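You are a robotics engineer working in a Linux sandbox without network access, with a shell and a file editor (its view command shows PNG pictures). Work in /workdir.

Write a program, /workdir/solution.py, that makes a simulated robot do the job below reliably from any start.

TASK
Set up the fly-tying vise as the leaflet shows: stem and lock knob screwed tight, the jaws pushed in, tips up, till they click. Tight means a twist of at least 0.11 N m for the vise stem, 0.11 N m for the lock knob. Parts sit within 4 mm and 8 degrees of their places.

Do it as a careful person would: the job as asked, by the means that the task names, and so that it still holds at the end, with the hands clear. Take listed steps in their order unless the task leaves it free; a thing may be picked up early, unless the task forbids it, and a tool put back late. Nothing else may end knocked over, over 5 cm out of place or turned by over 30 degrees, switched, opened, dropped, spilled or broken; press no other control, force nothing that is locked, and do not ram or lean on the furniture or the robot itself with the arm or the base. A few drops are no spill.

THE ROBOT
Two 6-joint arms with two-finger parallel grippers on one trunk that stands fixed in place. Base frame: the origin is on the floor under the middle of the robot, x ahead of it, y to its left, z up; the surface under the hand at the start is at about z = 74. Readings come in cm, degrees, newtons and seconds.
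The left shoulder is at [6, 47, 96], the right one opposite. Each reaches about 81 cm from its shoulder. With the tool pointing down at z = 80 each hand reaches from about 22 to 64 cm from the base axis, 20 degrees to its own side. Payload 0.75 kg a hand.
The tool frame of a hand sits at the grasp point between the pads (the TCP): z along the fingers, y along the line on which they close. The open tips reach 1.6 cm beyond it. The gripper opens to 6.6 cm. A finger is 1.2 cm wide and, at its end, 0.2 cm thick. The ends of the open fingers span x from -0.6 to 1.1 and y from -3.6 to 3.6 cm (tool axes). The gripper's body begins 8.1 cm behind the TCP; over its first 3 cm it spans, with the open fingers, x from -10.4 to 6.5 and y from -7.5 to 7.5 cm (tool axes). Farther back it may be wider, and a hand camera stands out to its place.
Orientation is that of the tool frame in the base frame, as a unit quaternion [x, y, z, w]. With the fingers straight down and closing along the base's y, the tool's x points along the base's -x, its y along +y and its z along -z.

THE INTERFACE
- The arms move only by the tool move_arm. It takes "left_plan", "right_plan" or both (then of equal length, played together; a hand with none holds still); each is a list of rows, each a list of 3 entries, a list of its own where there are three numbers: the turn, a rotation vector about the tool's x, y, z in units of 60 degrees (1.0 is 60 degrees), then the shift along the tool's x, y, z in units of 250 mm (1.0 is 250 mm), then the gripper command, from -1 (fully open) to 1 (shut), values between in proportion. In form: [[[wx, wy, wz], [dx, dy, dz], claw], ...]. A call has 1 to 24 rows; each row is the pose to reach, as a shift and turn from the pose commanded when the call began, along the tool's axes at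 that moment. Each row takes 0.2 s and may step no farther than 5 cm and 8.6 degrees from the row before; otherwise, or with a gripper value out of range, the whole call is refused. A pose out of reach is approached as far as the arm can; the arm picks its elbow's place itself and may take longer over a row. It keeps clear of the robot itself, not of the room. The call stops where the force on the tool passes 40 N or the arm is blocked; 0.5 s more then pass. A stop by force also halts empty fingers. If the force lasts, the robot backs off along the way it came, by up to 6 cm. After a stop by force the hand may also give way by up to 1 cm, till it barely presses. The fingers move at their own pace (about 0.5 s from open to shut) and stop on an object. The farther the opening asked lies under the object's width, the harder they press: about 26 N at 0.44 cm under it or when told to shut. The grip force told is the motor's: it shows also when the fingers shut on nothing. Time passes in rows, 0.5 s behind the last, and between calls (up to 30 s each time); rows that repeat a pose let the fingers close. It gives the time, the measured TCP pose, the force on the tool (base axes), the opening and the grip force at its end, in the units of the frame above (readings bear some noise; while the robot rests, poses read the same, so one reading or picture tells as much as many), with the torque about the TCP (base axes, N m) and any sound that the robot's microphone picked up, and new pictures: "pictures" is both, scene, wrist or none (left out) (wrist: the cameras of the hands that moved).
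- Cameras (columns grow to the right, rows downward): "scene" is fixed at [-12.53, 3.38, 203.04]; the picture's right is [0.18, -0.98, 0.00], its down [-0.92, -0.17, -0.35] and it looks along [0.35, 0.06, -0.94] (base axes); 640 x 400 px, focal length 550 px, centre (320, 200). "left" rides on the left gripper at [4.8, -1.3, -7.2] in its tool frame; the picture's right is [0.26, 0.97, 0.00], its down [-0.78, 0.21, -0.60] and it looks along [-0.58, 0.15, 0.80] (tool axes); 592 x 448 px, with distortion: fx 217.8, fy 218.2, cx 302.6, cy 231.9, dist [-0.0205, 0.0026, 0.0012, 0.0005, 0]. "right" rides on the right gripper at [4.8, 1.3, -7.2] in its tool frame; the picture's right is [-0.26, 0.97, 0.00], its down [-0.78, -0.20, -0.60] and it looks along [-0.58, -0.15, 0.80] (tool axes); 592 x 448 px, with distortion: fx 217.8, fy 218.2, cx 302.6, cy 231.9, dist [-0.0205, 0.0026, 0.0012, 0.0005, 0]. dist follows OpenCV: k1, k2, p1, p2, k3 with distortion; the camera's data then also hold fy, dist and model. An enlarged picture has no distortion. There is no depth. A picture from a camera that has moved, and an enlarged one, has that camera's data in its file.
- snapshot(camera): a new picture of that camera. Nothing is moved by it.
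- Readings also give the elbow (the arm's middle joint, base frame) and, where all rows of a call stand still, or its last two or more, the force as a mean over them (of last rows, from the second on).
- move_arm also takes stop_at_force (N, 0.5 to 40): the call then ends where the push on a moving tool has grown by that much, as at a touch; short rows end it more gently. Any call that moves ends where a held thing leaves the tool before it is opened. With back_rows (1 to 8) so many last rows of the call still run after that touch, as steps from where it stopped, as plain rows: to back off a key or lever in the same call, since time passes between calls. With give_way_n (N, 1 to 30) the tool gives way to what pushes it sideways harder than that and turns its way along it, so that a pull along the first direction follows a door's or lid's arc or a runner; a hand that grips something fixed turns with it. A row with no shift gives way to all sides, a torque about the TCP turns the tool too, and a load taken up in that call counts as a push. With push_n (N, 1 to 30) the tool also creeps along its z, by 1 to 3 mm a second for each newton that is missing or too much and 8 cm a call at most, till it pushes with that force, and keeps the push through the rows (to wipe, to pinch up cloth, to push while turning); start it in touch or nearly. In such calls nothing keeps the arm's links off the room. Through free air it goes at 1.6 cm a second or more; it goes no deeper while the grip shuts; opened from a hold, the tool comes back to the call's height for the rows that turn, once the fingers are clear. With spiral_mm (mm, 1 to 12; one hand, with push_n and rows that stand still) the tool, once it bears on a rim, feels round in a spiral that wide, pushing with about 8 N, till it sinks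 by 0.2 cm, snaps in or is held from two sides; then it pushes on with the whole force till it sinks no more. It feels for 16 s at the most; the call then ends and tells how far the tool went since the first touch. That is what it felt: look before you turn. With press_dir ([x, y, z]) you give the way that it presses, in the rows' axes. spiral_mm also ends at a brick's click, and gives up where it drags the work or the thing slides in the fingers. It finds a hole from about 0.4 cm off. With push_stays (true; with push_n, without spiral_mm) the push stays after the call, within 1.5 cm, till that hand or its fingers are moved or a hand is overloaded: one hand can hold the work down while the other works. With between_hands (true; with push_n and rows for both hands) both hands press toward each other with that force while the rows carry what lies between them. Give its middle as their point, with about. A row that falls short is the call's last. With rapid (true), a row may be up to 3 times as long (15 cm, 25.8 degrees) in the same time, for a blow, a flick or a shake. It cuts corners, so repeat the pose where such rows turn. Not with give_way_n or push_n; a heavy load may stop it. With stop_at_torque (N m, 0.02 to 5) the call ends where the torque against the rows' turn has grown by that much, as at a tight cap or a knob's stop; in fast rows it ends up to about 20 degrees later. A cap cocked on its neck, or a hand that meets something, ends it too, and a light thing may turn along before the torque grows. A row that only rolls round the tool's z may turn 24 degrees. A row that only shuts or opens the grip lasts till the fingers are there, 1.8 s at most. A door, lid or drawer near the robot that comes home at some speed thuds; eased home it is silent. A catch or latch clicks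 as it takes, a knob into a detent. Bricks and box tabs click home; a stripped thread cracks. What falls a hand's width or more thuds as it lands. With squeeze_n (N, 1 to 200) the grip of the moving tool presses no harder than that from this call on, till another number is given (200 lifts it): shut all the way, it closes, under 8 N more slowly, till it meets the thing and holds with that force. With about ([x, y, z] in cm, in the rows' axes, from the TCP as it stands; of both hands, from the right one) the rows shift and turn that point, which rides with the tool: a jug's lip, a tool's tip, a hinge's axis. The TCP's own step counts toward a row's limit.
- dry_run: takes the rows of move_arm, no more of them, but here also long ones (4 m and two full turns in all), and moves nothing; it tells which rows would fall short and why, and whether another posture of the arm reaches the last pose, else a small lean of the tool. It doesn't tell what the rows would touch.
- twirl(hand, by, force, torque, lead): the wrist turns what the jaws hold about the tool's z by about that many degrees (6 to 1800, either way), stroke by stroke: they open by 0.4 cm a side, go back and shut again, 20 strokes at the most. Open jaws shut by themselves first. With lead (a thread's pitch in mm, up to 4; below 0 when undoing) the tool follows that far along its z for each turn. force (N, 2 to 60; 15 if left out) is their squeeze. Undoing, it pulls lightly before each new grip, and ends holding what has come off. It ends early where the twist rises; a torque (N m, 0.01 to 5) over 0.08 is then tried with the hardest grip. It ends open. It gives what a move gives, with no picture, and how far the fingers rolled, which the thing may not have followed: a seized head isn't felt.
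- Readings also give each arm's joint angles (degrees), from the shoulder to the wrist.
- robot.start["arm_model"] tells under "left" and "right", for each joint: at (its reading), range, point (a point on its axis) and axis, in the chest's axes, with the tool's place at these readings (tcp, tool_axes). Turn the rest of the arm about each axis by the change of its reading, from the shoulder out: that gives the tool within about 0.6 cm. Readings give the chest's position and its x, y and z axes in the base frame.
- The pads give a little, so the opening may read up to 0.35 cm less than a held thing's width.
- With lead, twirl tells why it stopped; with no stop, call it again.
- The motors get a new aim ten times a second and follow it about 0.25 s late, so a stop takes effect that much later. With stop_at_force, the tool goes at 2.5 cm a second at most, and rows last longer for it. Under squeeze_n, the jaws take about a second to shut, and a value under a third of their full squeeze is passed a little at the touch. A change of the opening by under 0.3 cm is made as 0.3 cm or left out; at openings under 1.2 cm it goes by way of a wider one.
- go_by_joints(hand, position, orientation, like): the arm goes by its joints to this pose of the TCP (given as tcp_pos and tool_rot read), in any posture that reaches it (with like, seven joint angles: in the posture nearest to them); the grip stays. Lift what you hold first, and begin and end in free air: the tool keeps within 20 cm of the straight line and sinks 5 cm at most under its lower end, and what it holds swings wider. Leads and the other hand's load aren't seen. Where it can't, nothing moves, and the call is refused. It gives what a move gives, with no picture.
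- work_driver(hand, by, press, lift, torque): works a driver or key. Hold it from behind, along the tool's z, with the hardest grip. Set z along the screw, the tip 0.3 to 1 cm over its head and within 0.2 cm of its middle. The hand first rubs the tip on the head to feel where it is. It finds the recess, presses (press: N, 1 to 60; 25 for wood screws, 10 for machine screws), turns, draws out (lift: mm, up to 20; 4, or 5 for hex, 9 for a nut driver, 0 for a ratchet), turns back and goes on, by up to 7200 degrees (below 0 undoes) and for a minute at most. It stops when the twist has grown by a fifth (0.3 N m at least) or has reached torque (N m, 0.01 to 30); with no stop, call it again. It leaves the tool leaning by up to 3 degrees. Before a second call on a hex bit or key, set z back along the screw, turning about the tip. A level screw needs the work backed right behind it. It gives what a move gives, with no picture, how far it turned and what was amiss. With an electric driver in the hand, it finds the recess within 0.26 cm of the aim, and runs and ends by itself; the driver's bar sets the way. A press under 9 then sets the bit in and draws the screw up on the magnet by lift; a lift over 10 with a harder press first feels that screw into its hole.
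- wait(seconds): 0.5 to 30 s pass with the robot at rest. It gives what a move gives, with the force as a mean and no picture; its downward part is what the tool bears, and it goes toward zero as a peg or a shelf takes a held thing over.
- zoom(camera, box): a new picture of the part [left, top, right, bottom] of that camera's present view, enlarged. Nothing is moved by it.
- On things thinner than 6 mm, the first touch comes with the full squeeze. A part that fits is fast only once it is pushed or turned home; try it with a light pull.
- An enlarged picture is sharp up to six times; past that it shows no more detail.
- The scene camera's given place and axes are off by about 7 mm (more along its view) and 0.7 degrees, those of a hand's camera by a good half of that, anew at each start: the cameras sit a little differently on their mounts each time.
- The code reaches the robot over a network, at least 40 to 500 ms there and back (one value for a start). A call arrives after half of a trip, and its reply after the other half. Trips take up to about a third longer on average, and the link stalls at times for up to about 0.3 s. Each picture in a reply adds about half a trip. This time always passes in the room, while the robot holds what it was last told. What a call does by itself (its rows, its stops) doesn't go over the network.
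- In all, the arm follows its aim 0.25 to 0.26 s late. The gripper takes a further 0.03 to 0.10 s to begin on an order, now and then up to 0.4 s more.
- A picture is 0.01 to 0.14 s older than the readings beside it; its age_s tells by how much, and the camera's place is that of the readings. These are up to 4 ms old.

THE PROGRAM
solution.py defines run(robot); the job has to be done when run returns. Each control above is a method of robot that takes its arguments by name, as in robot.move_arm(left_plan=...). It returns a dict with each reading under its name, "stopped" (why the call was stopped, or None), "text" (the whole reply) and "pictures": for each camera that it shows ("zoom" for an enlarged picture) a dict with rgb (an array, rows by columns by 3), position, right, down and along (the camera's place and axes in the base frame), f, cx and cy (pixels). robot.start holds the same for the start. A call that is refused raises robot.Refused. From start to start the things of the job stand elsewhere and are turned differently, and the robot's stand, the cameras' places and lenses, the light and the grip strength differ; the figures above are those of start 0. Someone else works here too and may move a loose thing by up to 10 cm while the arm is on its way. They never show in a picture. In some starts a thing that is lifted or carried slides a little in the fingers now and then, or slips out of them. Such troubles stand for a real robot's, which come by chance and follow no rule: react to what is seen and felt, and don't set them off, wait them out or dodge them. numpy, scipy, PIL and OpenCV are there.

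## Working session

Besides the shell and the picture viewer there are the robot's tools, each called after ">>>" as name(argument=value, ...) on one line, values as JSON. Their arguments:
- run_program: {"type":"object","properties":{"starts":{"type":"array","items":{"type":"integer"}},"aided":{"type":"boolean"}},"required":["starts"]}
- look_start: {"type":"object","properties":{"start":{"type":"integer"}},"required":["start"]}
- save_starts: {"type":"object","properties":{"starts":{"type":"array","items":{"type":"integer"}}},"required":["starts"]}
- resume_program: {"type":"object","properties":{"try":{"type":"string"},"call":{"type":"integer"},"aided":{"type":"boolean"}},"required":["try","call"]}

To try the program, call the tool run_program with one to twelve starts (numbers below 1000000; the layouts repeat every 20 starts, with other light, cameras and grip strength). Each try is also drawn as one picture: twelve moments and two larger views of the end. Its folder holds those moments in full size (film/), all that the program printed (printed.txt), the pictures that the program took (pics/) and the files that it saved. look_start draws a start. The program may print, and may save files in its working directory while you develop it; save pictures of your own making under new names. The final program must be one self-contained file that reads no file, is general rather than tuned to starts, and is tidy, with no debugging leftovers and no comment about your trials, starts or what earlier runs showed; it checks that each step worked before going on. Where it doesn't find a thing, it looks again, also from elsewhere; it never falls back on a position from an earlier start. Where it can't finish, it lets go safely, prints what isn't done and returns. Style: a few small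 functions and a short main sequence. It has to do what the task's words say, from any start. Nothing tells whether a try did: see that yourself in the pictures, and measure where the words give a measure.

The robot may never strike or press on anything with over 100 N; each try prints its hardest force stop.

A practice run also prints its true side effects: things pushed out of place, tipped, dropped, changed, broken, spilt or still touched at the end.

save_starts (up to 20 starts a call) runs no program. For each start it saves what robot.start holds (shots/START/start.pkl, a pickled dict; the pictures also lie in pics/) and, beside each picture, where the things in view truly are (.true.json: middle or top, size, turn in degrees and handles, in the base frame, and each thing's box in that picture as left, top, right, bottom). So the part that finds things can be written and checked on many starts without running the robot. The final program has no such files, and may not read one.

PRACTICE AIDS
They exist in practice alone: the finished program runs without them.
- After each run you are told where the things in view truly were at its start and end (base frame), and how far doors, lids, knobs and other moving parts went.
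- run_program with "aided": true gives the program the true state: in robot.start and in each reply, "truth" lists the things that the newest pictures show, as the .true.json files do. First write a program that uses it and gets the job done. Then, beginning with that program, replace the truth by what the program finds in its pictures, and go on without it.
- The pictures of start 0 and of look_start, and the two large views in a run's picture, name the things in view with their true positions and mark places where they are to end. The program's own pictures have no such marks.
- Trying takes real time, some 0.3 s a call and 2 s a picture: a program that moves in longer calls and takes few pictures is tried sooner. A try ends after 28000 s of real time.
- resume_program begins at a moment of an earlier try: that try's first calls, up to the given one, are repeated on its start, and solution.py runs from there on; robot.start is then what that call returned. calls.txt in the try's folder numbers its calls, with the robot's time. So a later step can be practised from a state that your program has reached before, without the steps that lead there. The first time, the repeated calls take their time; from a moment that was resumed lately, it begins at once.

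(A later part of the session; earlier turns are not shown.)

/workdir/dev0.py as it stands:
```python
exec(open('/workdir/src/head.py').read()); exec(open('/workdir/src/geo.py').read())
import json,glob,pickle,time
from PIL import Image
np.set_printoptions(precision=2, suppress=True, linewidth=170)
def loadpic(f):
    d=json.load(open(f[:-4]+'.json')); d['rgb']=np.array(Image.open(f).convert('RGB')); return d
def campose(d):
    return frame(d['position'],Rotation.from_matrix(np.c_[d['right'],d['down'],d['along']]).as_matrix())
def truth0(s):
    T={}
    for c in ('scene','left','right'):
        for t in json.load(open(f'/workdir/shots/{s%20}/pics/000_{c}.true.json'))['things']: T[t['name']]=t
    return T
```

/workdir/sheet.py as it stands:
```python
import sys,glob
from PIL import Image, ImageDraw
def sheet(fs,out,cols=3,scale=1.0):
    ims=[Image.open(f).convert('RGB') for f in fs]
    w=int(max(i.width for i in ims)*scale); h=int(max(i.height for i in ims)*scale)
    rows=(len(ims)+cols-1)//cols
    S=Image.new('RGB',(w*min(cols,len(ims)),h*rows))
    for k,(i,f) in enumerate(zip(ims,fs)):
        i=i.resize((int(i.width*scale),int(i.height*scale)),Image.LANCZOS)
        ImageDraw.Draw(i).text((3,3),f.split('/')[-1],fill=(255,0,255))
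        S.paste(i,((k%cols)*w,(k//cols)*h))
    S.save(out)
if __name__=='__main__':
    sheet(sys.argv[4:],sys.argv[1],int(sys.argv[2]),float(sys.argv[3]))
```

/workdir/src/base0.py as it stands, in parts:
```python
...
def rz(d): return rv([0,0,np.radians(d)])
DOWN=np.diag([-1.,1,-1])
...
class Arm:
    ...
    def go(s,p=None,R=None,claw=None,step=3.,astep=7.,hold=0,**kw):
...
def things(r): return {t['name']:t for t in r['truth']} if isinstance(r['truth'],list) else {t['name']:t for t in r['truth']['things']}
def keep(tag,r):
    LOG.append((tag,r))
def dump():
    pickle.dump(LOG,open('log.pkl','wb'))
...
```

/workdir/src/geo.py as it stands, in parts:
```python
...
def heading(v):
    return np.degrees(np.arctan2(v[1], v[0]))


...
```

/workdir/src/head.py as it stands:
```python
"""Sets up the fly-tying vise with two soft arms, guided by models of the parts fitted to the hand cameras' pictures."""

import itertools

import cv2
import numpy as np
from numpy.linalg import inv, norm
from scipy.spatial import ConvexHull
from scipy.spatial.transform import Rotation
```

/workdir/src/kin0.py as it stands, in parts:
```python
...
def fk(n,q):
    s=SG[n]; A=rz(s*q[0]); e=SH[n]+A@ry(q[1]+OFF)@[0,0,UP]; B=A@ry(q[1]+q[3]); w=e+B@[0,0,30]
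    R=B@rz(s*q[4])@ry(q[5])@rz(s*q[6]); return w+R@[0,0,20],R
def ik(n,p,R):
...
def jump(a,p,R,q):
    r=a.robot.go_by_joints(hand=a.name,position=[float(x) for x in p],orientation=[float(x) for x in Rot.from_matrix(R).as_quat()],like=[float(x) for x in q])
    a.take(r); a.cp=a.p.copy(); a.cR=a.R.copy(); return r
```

>>> run_program(starts=[11,12], aided=true)

```text
start 11: the program ran to its end; ended at 130 s after 125 calls; force stops 0; side effects: none; picture: runs/005_start11/film.png
truly, at the start (base frame, cm): vise pedestal middle [42.4, 6.3, 75.4], turned 36.0 degrees; clippings dish middle [45.9, 35.7, 75.8], turned -107.0 degrees; spacer sleeve middle [51.8, -7.7, 78.0], turned -108.0 degrees; bobbin cradle middle [39.7, 35.9, 77.2], turned -107.0 degrees; rotary head middle [40.9, -11.3, 75.9], turned 71.0 degrees; vise stem middle [48.0, -19.5, 83.8], turned -90.0 degrees; lock knob middle [42.9, -18.6, 75.5], turned 57.0 degrees; vise jaws middle [51.2, 31.7, 77.2], turned 64.0 degrees; vise stem board middle [44.0, -14.5, 75.0], turned -90.0 degrees; vise jaws board middle [45.6, 34.0, 74.9], turned -107.0 degrees; leaflet middle [72.2, 1.8, 87.3], turned -92.0 degrees
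truly, at the end (base frame, cm): vise pedestal middle [42.4, 6.3, 75.4], turned 36.0 degrees; clippings dish middle [45.9, 35.7, 75.8], turned -107.0 degrees; spacer sleeve middle [51.8, -7.7, 78.0], turned -108.0 degrees; bobbin cradle middle [39.7, 35.9, 77.2], turned -107.0 degrees; rotary head middle [40.9, -11.3, 75.9], turned 71.0 degrees; vise stem middle [48.0, -19.5, 83.8], turned -90.0 degrees; lock knob middle [42.9, -18.6, 75.5], turned 57.0 degrees; vise stem board middle [44.0, -14.5, 75.0], turned -90.0 degrees; leaflet middle [72.2, 1.8, 87.3], turned -92.0 degrees; vise jaws board middle [45.6, 34.0, 74.9], turned -107.0 degrees
-1 6.6
-0.3 4.3
0.4 1.99
0.85 0.4
-1 6.6
steps [0.1, 0, 0] [[-0.06, -0.06, -0.05, -0.02, 0.09, 0.1], [0.0, 0.01, 0.01, 0.1, 0.09, 0.09], [-0.15, -0.15, -0.15, -0.14, -0.11, -0.11]] [-2.9  1.7 -0.6] 19.0
steps [-0.1, 0, 0] [[0.01, 0.02, 0.03, 0.03, 0.0, -0.04], [-0.01, 0.0, -0.01, -0.01, 0.02, 0.07], [0.01, 0.01, 0.0, -0.01, -0.14, -0.26]] [ 2.2 -2.4  0.4] 23.9
steps [0, 0.1, 0] [[-0.06, -0.13, -0.16, -0.19, -0.27, -0.25], [0.05, 0.08, 0.12, 0.16, 0.29, 0.32], [-0.14, -0.23, -0.33, -0.38, -0.42, -0.38]] [ 2.  -1.8  0.3] 28.8
steps [0, -0.1, 0] [[0.03, 0.03, 0.02, 0.02, 0.0, 0.0], [0.03, 0.03, 0.03, 0.03, 0.04, 0.05], [0.0, 0.01, 0.01, 0.02, 0.04, 0.06]] [ 0.2  1.7 -0.7] 33.6
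steps [0, 0, 0.1] [[0.02, 0.09, 0.07, 0.04, -0.01, 0.05], [-0.05, -0.09, -0.08, -0.06, -0.06, -0.11], [0.12, 0.3, 0.32, 0.35, 0.4, 0.54]] [-1.1  0.5 -1.3] 38.5
steps [0, 0, -0.1] [[0.01, 0.01, 0.06, 0.1, 0.13, 0.12], [-0.02, -0.04, -0.07, -0.12, -0.16, -0.16], [0.03, 0.04, 0.03, 0.03, 0.03, 0.03]] [ 0.8 -1.1  0.2] 43.4
it found no way there; nothing moved
skiphi vise pedestal 0 0 0
skiphi vise pedestal 0 0 120
skip vise pedestal 60 50 0

start 12: the program ran to its end; ended at 99 s after 79 calls; force stops 0; side effects: none; picture: runs/005_start12/film.png
truly, at the start (base frame, cm): vise pedestal middle [43.2, 12.6, 75.4], turned 172.0 degrees; clippings dish middle [36.3, 43.9, 75.8], turned -79.0 degrees; spacer sleeve middle [45.7, 0.4, 78.0], turned -108.0 degrees; bobbin cradle middle [39.6, 28.6, 76.5], turned 82.0 degrees; rotary head middle [36.5, -2.5, 75.9], turned 77.0 degrees; vise stem middle [44.4, -10.0, 83.8], turned -85.0 degrees; lock knob middle [37.2, -16.1, 75.2], turned 7.0 degrees; vise jaws middle [42.9, 42.8, 77.2], turned 76.0 degrees; vise stem board middle [39.9, -5.3, 75.0], turned -85.0 degrees; leaflet middle [67.1, 10.6, 87.3], turned -100.0 degrees; vise jaws board middle [36.9, 42.2, 74.9], turned -79.0 degrees
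truly, at the end (base frame, cm): vise pedestal middle [43.2, 12.6, 75.4], turned 172.0 degrees; clippings dish middle [36.3, 43.9, 75.8], turned -79.0 degrees; spacer sleeve middle [45.7, 0.4, 78.0], turned -108.0 degrees; bobbin cradle middle [39.6, 28.6, 76.5], turned 82.0 degrees; rotary head middle [36.5, -2.5, 75.9], turned 77.0 degrees; vise stem middle [44.4, -10.0, 83.8], turned -85.0 degrees; lock knob middle [37.2, -16.1, 75.2], turned 7.0 degrees; vise jaws middle [42.9, 42.8, 77.2], turned 76.0 degrees; vise stem board middle [39.9, -5.3, 75.0], turned -85.0 degrees; leaflet middle [67.1, 10.6, 87.3], turned -100.0 degrees; vise jaws board middle [36.9, 42.2, 74.9], turned -79.0 degrees
-1 6.6
-0.3 4.3
0.4 2.0
0.85 0.39
-1 6.55
skip spacer sleeve 0 0 0
```

```bash
cd /workdir; ls runs
```

```text
002_start6
003_start6
004_start11
004_start14
004_start6
005_start11
005_start12
```

```bash
cd /workdir; cat > exp/fric.py <<'E'
import faulthandler
def run(robot):
    faulthandler.dump_traceback_later(300,exit=True)
    try: main(robot)
    finally: dump()
def main(robot):
    keep('start',robot.start)
    T=things(robot.start); C=lambda n:np.array(T[n]['centre'])
    L=Arm(robot,'left'); R=Arm(robot,'right')
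    R.go([25,-30,108],DOWN)
    if abs(C('vise pedestal')[1]-6.3)>0.5:
        p=np.array([42,14,92.]); q=ik('left',p,DOWN)[0]; jump(L,p,DOWN,q); L.cp=p; L.cR=DOWN
        seq=[0.12]*14+[-0.12]*22+[0.12]*16+[0,0,0]+[-2,0,0.4,0.4,0.4,0.4,0.4,-.4,-.4,-.4,-.4,-.4,3,0,-3,0,3,-3]
        for s in seq:
            q=q+s*np.array([1,1,0,-1,1,1,1]); L.go(*fk('left',q)); keep('q',dict(L.r,cmd=q))
    else:
        y=np.radians(T['vise pedestal']['yaw']); b=C('vise pedestal')+4.2*np.array([np.cos(y),np.sin(y),0]); b[2]=77.6
        L.go(b+[0,0,6],DOWN,claw=0,hold=2); L.go(L.cp+(b+[0,0,6]-L.p),hold=2)
        L.go(L.cp+[0,0,-6],step=1,hold=2); print(L.p-b,L.f)
        L.go(claw=1,hold=4); print(L.gap,L.f,L.r['left_grip_force'])
        for i in range(4):
            L.go(L.cp+[0,0,1],hold=2); print('lift',L.p-b,L.f,L.tq,things(L.r)['vise pedestal'])
        L.go(L.cp+[0,0,-4],step=1,hold=2)
        for i in range(4):
            L.go(L.cp+[-0.5,2,0],step=.5); print('drag',L.p-b,L.f,L.tq,things(L.r)['vise pedestal'])
        for i in range(4):
            L.go(R=rz(12)@L.cR); print('turn',L.p-b,L.f,L.tq,things(L.r)['vise pedestal'])
        L.go(claw=-1,hold=3); L.go(L.cp+[0,0,10])
E
cat src/base0.py src/kin0.py exp/fric.py > solution.py; f=(runs/005_start12/pics/*zoom*.png); python3 sheet.py v/a.png 4 0.8 ${f[6]} ${f[10]} ${f[12]} ${f[16]} ${f[18]} ${f[20]} ${f[22]} ${f[24]} ${f[28]} ${f[29]} ${f[30]} ${f[31]}; f=(runs/005_start11/pics/*zoom*.png); python3 sheet.py v/b.png 4 0.8 ${f[2]} ${f[3]} ${f[10]} ${f[12]} ${f[18]} ${f[20]} ${f[22]} ${f[26]} ${f[28]} ${f[-5]} ${f[-3]} ${f[-1]}
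```

```text
(no output)
```

>>> run_program(starts=[11,6], aided=true)

```text
start 11: the program ran to its end; ended at 30 s after 20 calls; force stops 0; side effects: none; picture: runs/006_start11/film.png
truly, at the start (base frame, cm): vise pedestal middle [42.4, 6.3, 75.4], turned 36.0 degrees; clippings dish middle [45.9, 35.7, 75.8], turned -107.0 degrees; spacer sleeve middle [51.8, -7.7, 78.0], turned -108.0 degrees; bobbin cradle middle [39.7, 35.9, 77.2], turned -107.0 degrees; rotary head middle [40.9, -11.3, 75.9], turned 71.0 degrees; vise stem middle [48.0, -19.5, 83.8], turned -90.0 degrees; lock knob middle [42.9, -18.6, 75.5], turned 57.0 degrees; vise jaws middle [51.2, 31.7, 77.2], turned 64.0 degrees; vise stem board middle [44.0, -14.5, 75.0], turned -90.0 degrees; vise jaws board middle [45.6, 34.0, 74.9], turned -107.0 degrees; leaflet middle [72.2, 1.8, 87.3], turned -92.0 degrees
truly, at the end (base frame, cm): vise pedestal middle [42.7, 5.8, 75.4], turned 32.0 degrees; clippings dish middle [45.9, 35.7, 75.8], turned -107.0 degrees; spacer sleeve middle [51.8, -7.7, 78.0], turned -108.0 degrees; bobbin cradle middle [39.7, 35.9, 77.2], turned -107.0 degrees; rotary head middle [40.9, -11.3, 75.9], turned 71.0 degrees; vise stem middle [48.0, -19.5, 83.8], turned -90.0 degrees; lock knob middle [42.9, -18.6, 75.5], turned 57.0 degrees; vise jaws middle [51.2, 31.7, 77.2], turned 64.0 degrees; vise jaws board middle [45.6, 34.0, 74.9], turned -107.0 degrees; leaflet middle [72.2, 1.8, 87.3], turned -92.0 degrees; vise stem board middle [44.0, -14.5, 75.0], turned -90.0 degrees
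[ 0.45 -0.3   0.71] [-3.6  2.2  5. ]
0.0 [-1.6  0.7  6. ] 19.2
lift [0.81 0.09 0.71] [ 2.7 -2.7  1.2] [-0.02 -0.08  0.02] {'name': 'vise pedestal', 'centre': [42.4, 6.2, 75.4], 'size': [15.0, 11.0, 2.8], 'yaw': 36.0, 'tilt': 0, 'foot_top_z': [74.0, 76.8]}
lift [0.45 0.38 0.92] [ 1.4 -2.1 -1.8] [ 0.01 -0.07  0.01] {'name': 'vise pedestal', 'centre': [42.4, 6.2, 75.4], 'size': [15.0, 11.0, 2.8], 'yaw': 36.0, 'tilt': 0, 'foot_top_z': [74.0, 76.8]}
lift [0.33 0.48 1.73] [ 0.9 -1.4 -1.3] [ 0.03 -0.07  0.02] {'name': 'vise pedestal', 'centre': [42.4, 6.2, 75.4], 'size': [15.0, 11.0, 2.8], 'yaw': 36.0, 'tilt': 0, 'foot_top_z': [74.0, 76.8]}
lift [0.36 0.47 2.78] [ 0.7 -1.1 -2. ] [ 0.   -0.04  0.01] {'name': 'vise pedestal', 'centre': [42.4, 6.2, 75.4], 'size': [15.0, 11.0, 2.8], 'yaw': 36.0, 'tilt': 0, 'foot_top_z': [74.0, 76.8]}
drag [0.12 0.93 0.72] [ 3.3 -5.5  6.4] [-0.05  0.07  0.07] {'name': 'vise pedestal', 'centre': [42.4, 6.2, 75.4], 'size': [15.0, 11.0, 2.8], 'yaw': 36.0, 'tilt': 0, 'foot_top_z': [74.0, 76.8]}
drag [-0.72  3.53 -0.46] [ 2.7 -3.6  0.1] [0.02 0.03 0.03] {'name': 'vise pedestal', 'centre': [42.4, 6.2, 75.4], 'size': [15.0, 11.0, 2.8], 'yaw': 36.0, 'tilt': 0, 'foot_top_z': [74.0, 76.8]}
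drag [-1.43  5.62 -0.45] [ 3.2 -4.  -0.4] [0.04 0.05 0.04] {'name': 'vise pedestal', 'centre': [42.4, 6.2, 75.4], 'size': [15.0, 11.0, 2.8], 'yaw': 36.0, 'tilt': 0, 'foot_top_z': [74.0, 76.8]}
drag [-1.84  7.86 -0.62] [ 2.7 -2.5 -0.6] [0.   0.03 0.04] {'name': 'vise pedestal', 'centre': [42.4, 6.2, 75.4], 'size': [15.0, 11.0, 2.8], 'yaw': 36.0, 'tilt': 0, 'foot_top_z': [74.0, 76.8]}
turn [-1.86  7.89 -0.61] [ 0.3 -0.3 -1.2] [-0.01  0.   -0.02] {'name': 'vise pedestal', 'centre': [42.4, 6.2, 75.4], 'size': [15.0, 11.0, 2.8], 'yaw': 36.0, 'tilt': 0, 'foot_top_z': [74.0, 76.8]}
turn [-1.86  7.93 -0.61] [ 2.7 -2.3 -0.9] [ 0.03  0.02 -0.04] {'name': 'vise pedestal', 'centre': [42.4, 6.2, 75.4], 'size': [15.0, 11.0, 2.8], 'yaw': 36.0, 'tilt': 0, 'foot_top_z': [74.0, 76.8]}
turn [-1.87  7.97 -0.6 ] [ 0.8  0.1 -2. ] [-0.02 -0.03 -0.05] {'name': 'vise pedestal', 'centre': [42.4, 6.2, 75.4], 'size': [15.0, 11.0, 2.8], 'yaw': 36.0, 'tilt': 0, 'foot_top_z': [74.0, 76.8]}
turn [-1.92  8.   -0.6 ] [ 0.1 -1.2 -1.2] [ 0.01  0.01 -0.06] {'name': 'vise pedestal', 'centre': [42.4, 6.2, 75.4], 'size': [15.0, 11.0, 2.8], 'yaw': 36.0, 'tilt': 0, 'foot_top_z': [74.0, 76.8]}

start 6: the program ran to its end; ended at 70 s after 75 calls; force stops 0; side effects: none; picture: runs/006_start6/film.png
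truly, at the start (base frame, cm): vise pedestal middle [37.7, 10.6, 75.4], turned -14.0 degrees; clippings dish middle [38.5, 37.8, 75.8], turned -104.0 degrees; spacer sleeve middle [42.3, -7.4, 78.0], turned 61.0 degrees; bobbin cradle middle [32.3, 37.6, 77.2], turned -104.0 degrees; rotary head middle [35.9, -11.3, 75.9], turned 75.0 degrees; vise stem middle [43.0, -19.5, 83.8], turned -90.0 degrees; lock knob middle [36.6, -21.1, 75.5], turned 7.0 degrees; vise jaws middle [44.0, 34.0, 77.2], turned 67.0 degrees; vise stem board middle [39.0, -14.5, 75.0], turned -90.0 degrees; leaflet middle [63.3, 4.3, 87.3], turned -90.0 degrees; vise jaws board middle [38.3, 36.0, 74.9], turned -104.0 degrees
truly, at the end (base frame, cm): vise pedestal middle [37.7, 10.6, 75.4], turned -14.0 degrees; clippings dish middle [38.5, 37.8, 75.8], turned -104.0 degrees; spacer sleeve middle [42.3, -7.4, 78.0], turned 61.0 degrees; bobbin cradle middle [32.3, 37.6, 77.2], turned -104.0 degrees; rotary head middle [35.9, -11.3, 75.9], turned 75.0 degrees; vise stem middle [43.0, -19.5, 83.8], turned -90.0 degrees; lock knob middle [36.6, -21.1, 75.5], turned 7.0 degrees; vise jaws middle [44.0, 34.0, 77.2], turned 67.0 degrees; leaflet middle [63.3, 4.3, 87.3], turned -90.0 degrees; vise jaws board middle [38.3, 36.0, 74.9], turned -104.0 degrees; vise stem board middle [39.0, -14.5, 75.0], turned -90.0 degrees
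```

View /workdir/v/a.png

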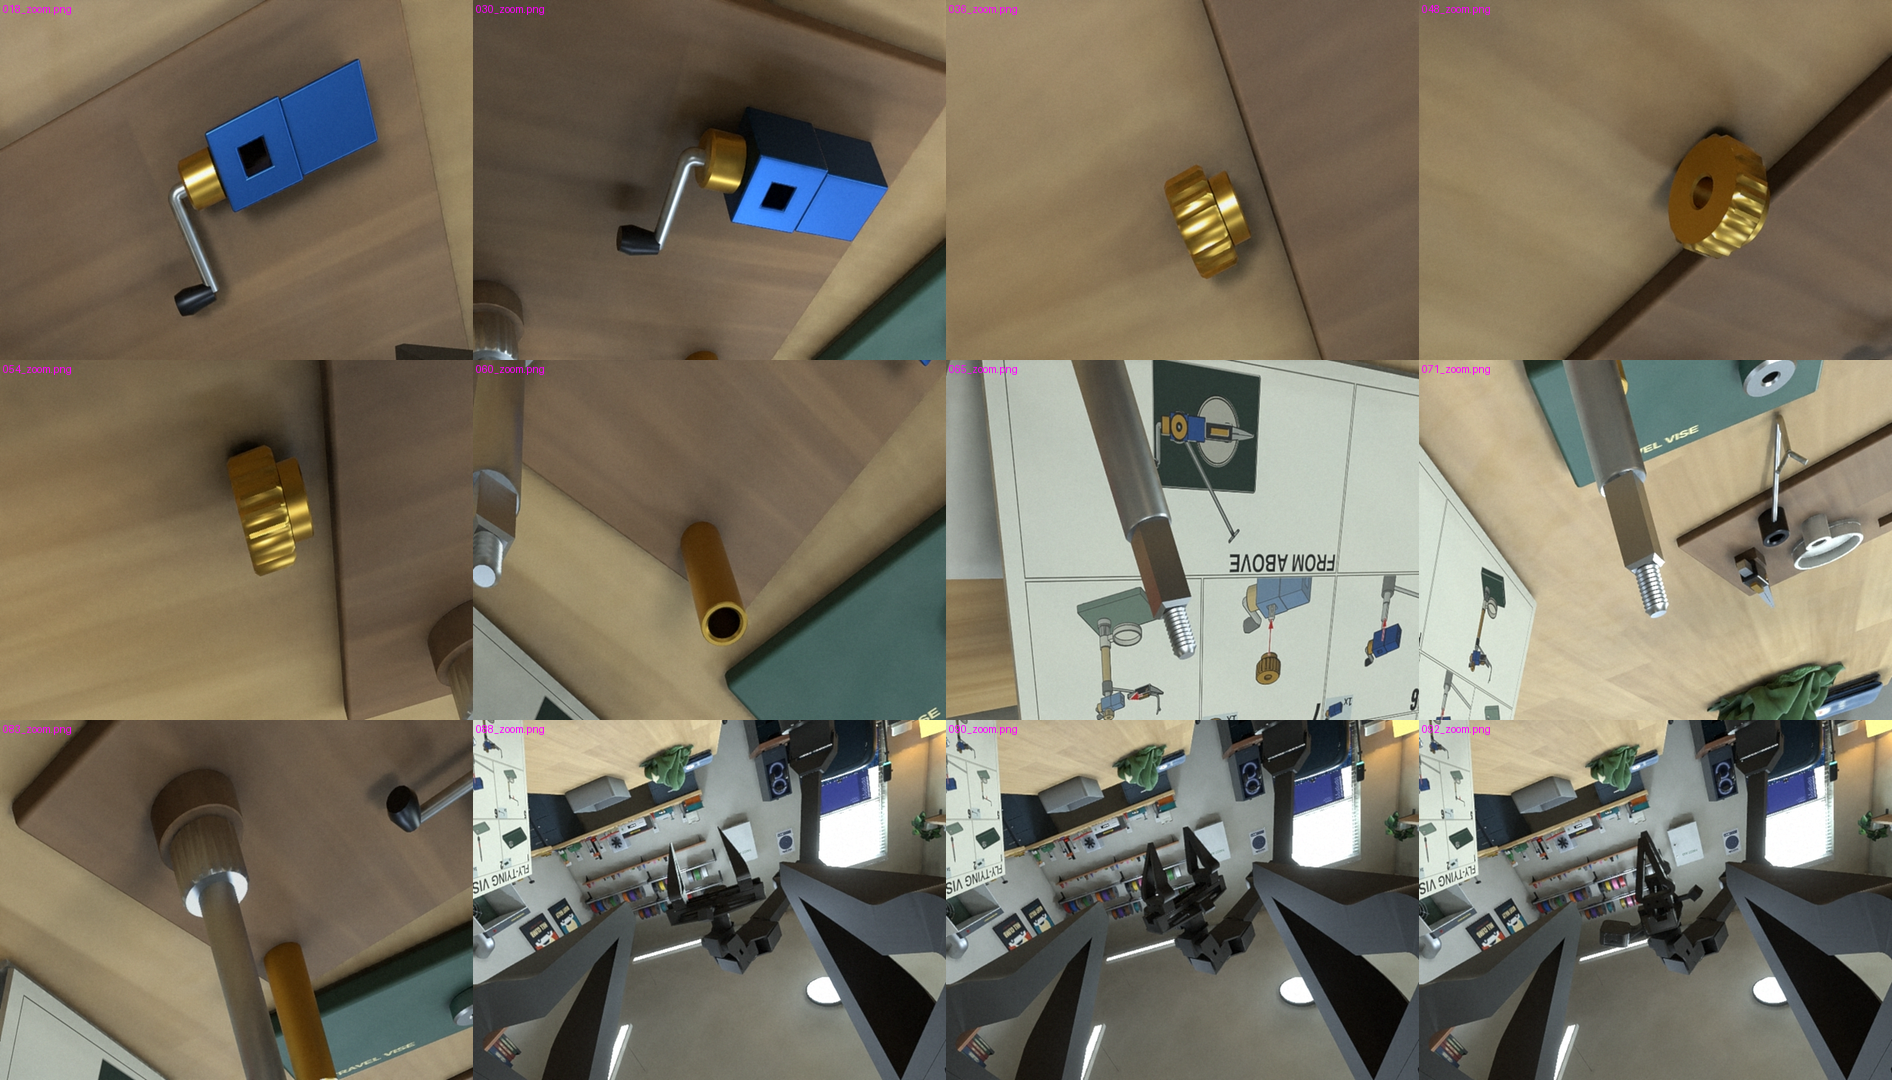

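View /workdir/v/b.png

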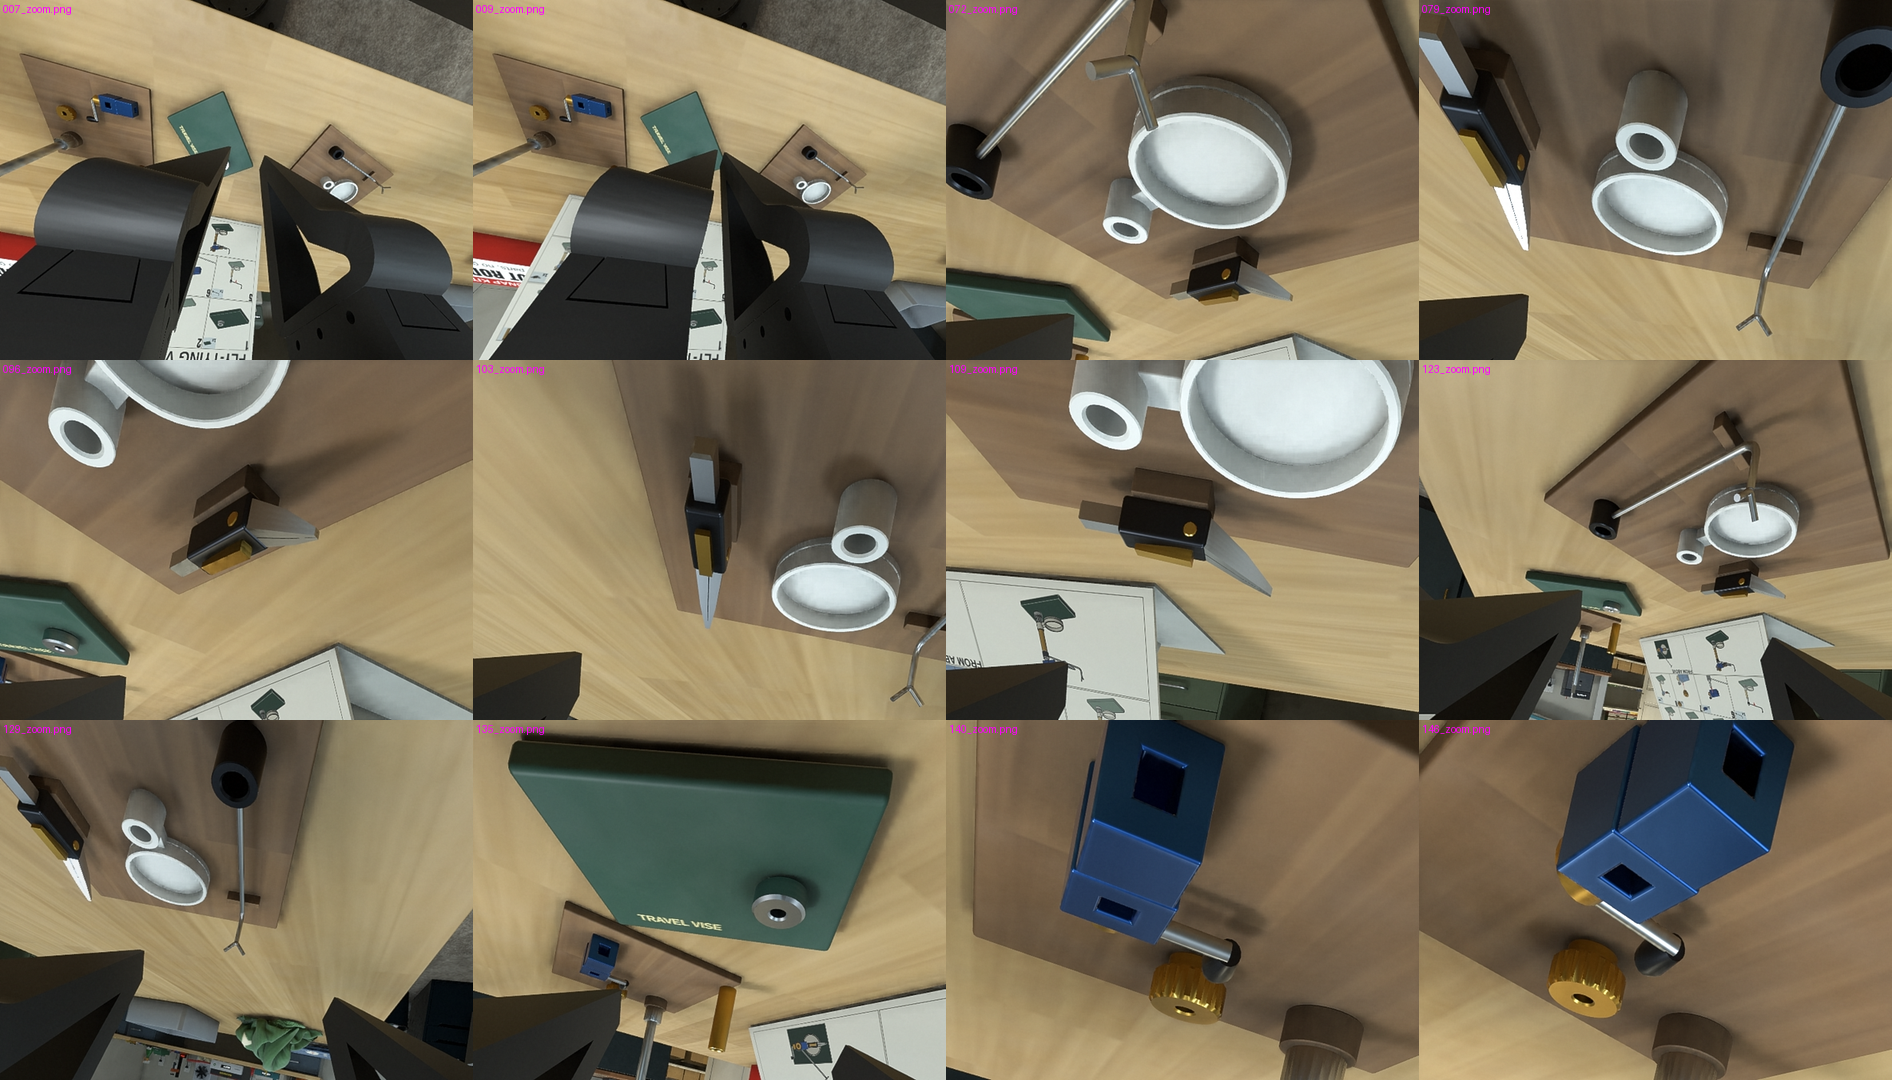

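```bash
cd /workdir; python3 - <<'E'
exec(open('/workdir/dev0.py').read())
exec('\n'.join(l for l in open('src/base0.py').read().split('\n') if l.startswith(('from scipy','def rv','def rz')))); exec(open('src/kin0.py').read())
Hm=cv2.getPerspectiveTransform(np.float32([(838,571),(1084,652),(1032,847),(801,774)]),np.float32([(-7.5,-5.5),(7.5,-5.5),(7.5,5.5),(-7.5,5.5)]))
p=cv2.perspectiveTransform(np.float32([[(874,694),(963,899),(1046,748),(961,721),(887,724)]]),Hm)[0]; print(p,heading(p[1]-p[0]),heading(p[1]-p[4]),heading(p[2]-p[0]))
L=pickle.load(open('runs/006_start6/log.pkl','rb'))[1:]
J=[0,1,3,4,5,6]; q0=L[0][1]['cmd']
for i,(t,r) in enumerate(L):
    q=np.array(r['left_joint angles']); p=np.array(r['left_tcp_pos'])
    from scipy.optimize import least_squares
    R=Rot.from_quat(r['left_tool_rot']).as_matrix()
    def res(x):
        qq=q.copy(); qq[J]+=x; a,b=fk('left',qq); return np.r_[x/0.04,(a-p)/0.012,Rot.from_matrix(b@R.T).as_rotvec()/0.0008]
    x=least_squares(res,np.zeros(6)).x
    if i%2==0 or i>51: print('%2d %5.2f'%(i,(r['cmd']-q0)[0]),(q-r['cmd'])[J]+x,np.array(r['left_contact_force']))
E
```

```text
[[-4.07  0.02]
 [ 4.08  9.68]
 [ 6.77 -0.06]
 [ 1.38 -0.03]
 [-2.94  1.36]] 49.871628 49.864437 -0.39871895
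 0  0.00 [-0.13  0.39  0.25 -0.27 -0.04  0.2 ] [2.2 0.4 0.3]
 2  0.24 [-0.34  0.58  0.58 -0.01 -0.02 -0.08] [-1.6  1.4  0.3]
 4  0.48 [-0.39  0.46  0.73 -0.22 -0.06 -0.23] [-1.8  1.5  0.6]
 6  0.72 [-0.45  0.4   0.96 -0.19 -0.09 -0.26] [-2.2  3.6 -0.3]
 8  0.96 [-0.47  0.52  0.93 -0.13  0.01 -0.16] [-2.2  2.7 -0.2]
10  1.20 [-0.25  0.42  1.04 -0.35 -0.17 -0.03] [-2.   2.8  0.2]
12  1.44 [-0.38  0.59  0.69 -0.36  0.19 -0.14] [-2.7  1.8  0.6]
14  1.44 [-0.3   0.69  0.61  0.03  0.19  0.01] [-3.2  3.  -0.2]
16  1.20 [-0.05  0.93  0.33  0.25  0.31 -0.11] [-1.2  0.9  0.5]
18  0.96 [0.18 1.14 0.11 0.2  0.16 0.1 ] [ 0.7 -1.1 -0.6]
20  0.72 [ 0.36  1.39 -0.01  0.07  0.02  0.3 ] [ 1.8 -2.2 -0.5]
22  0.48 [ 0.2   1.61 -0.12  0.27  0.22  0.14] [ 2.1 -1.4  0.4]
24  0.24 [ 0.31  1.83 -0.23  0.21  0.35  0.25] [ 1.7 -1.7  0.1]
26  0.00 [ 0.27  2.02 -0.07  0.25  0.    0.17] [ 3.  -3.1  0.3]
28 -0.24 [ 0.25  2.08 -0.09  0.36  0.14  0.04] [ 2.6 -2.8 -1.1]
30 -0.48 [ 0.33  1.96 -0.02  0.26  0.17  0.03] [ 2.8 -3.4 -0.1]
32 -0.72 [ 0.21  2.06 -0.18  0.38  0.34 -0.2 ] [ 2.3 -2.8 -1.6]
34 -0.96 [ 0.35  1.85  0.2   0.05  0.06 -0.04] [ 2.7 -3.4 -0.4]
36 -0.96 [ 0.13  1.85  0.19  0.05  0.18 -0.2 ] [ 0.8 -1.1 -0.5]
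38 -0.72 [-0.09  1.55  0.5  -0.02 -0.08 -0.29] [ 0.  -0.5 -1. ]
40 -0.48 [-0.33  1.3   0.7  -0.22  0.2  -0.11] [-0.7  0.5 -0.9]
42 -0.24 [-0.3   1.06  0.89 -0.29 -0.12 -0.09] [-0.2  0.7 -0.1]
44  0.00 [-0.3   0.82  0.85 -0.11  0.11 -0.05] [-1.6  2.3 -0.3]
46  0.24 [-0.32  0.57  1.07 -0.33 -0.18 -0.09] [-2.4  2.9  0. ]
48  0.48 [-0.42  0.43  1.13 -0.09 -0.25 -0.21] [-1.1  2.9 -1.3]
50  0.72 [-0.36  0.63  0.66 -0.07  0.18 -0.18] [-2.5  3.  -0.9]
52  0.84 [-0.28  0.61  0.62 -0.17  0.1  -0.15] [-1.2  3.2  0.5]
53  0.84 [-0.27  0.6   0.61 -0.18  0.11 -0.09] [-2.5  2.   0.4]
54  0.84 [-0.26  0.63  0.57 -0.18  0.11 -0.09] [-2.4  2.3 -0.5]
55 -1.16 [0.25 1.97 0.09 0.33 0.09 0.33] [ 2.  -3.4 -0.5]
56 -1.16 [ 0.23  1.9   0.21  0.04 -0.02  0.31] [ 2.4 -2.9 -0.9]
57 -0.76 [-0.18  1.49  0.58 -0.27 -0.02 -0.06] [ 1.4 -0.3 -0.7]
58 -0.36 [-0.32  1.07  0.76 -0.05  0.18 -0.26] [-1.4  1.9 -0.6]
59  0.04 [-0.38  0.68  0.8  -0.03  0.28 -0.34] [-1.7  2.2 -0.3]
60  0.44 [-0.47  0.4   1.09  0.05 -0.1  -0.44] [-1.8  3.  -0.1]
61  0.84 [-0.46  0.49  0.86 -0.08  0.06 -0.46] [-3.2  2.5 -1.2]
62  0.44 [-0.06  0.89  0.47  0.03  0.19 -0.08] [0.  0.7 0.3]
63  0.04 [0.33 1.31 0.08 0.05 0.36 0.36] [-0.3 -0.8  0.2]
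64 -0.36 [0.25 1.68 0.   0.07 0.22 0.26] [ 1.3 -1.5  0.3]
65 -0.76 [0.27 1.8  0.19 0.34 0.06 0.13] [ 2.9 -2.5  0.7]
66 -1.16 [ 0.32  2.07 -0.02  0.13  0.09  0.23] [ 2.8 -3.4 -0.8]
67  1.84 [-0.21  0.5   1.01 -0.16  0.05 -0.34] [-1.3  2.8 -0.2]
68  1.84 [-0.21  0.56  0.97 -0.09  0.07 -0.29] [-1.8  3.  -0.7]
69 -1.16 [0.09 2.06 0.01 0.27 0.03 0.26] [ 3.  -2.6  1.1]
70 -1.16 [ 0.07  2.04  0.1   0.25 -0.02  0.15] [ 2.7 -2.1 -0.3]
71  1.84 [-0.41  0.64  0.89 -0.17 -0.13 -0.65] [-2.6  3.2 -0.7]
72 -1.16 [-0.08  2.19 -0.27  0.27  0.4  -0.14] [ 3.1 -3.2 -1. ]
```

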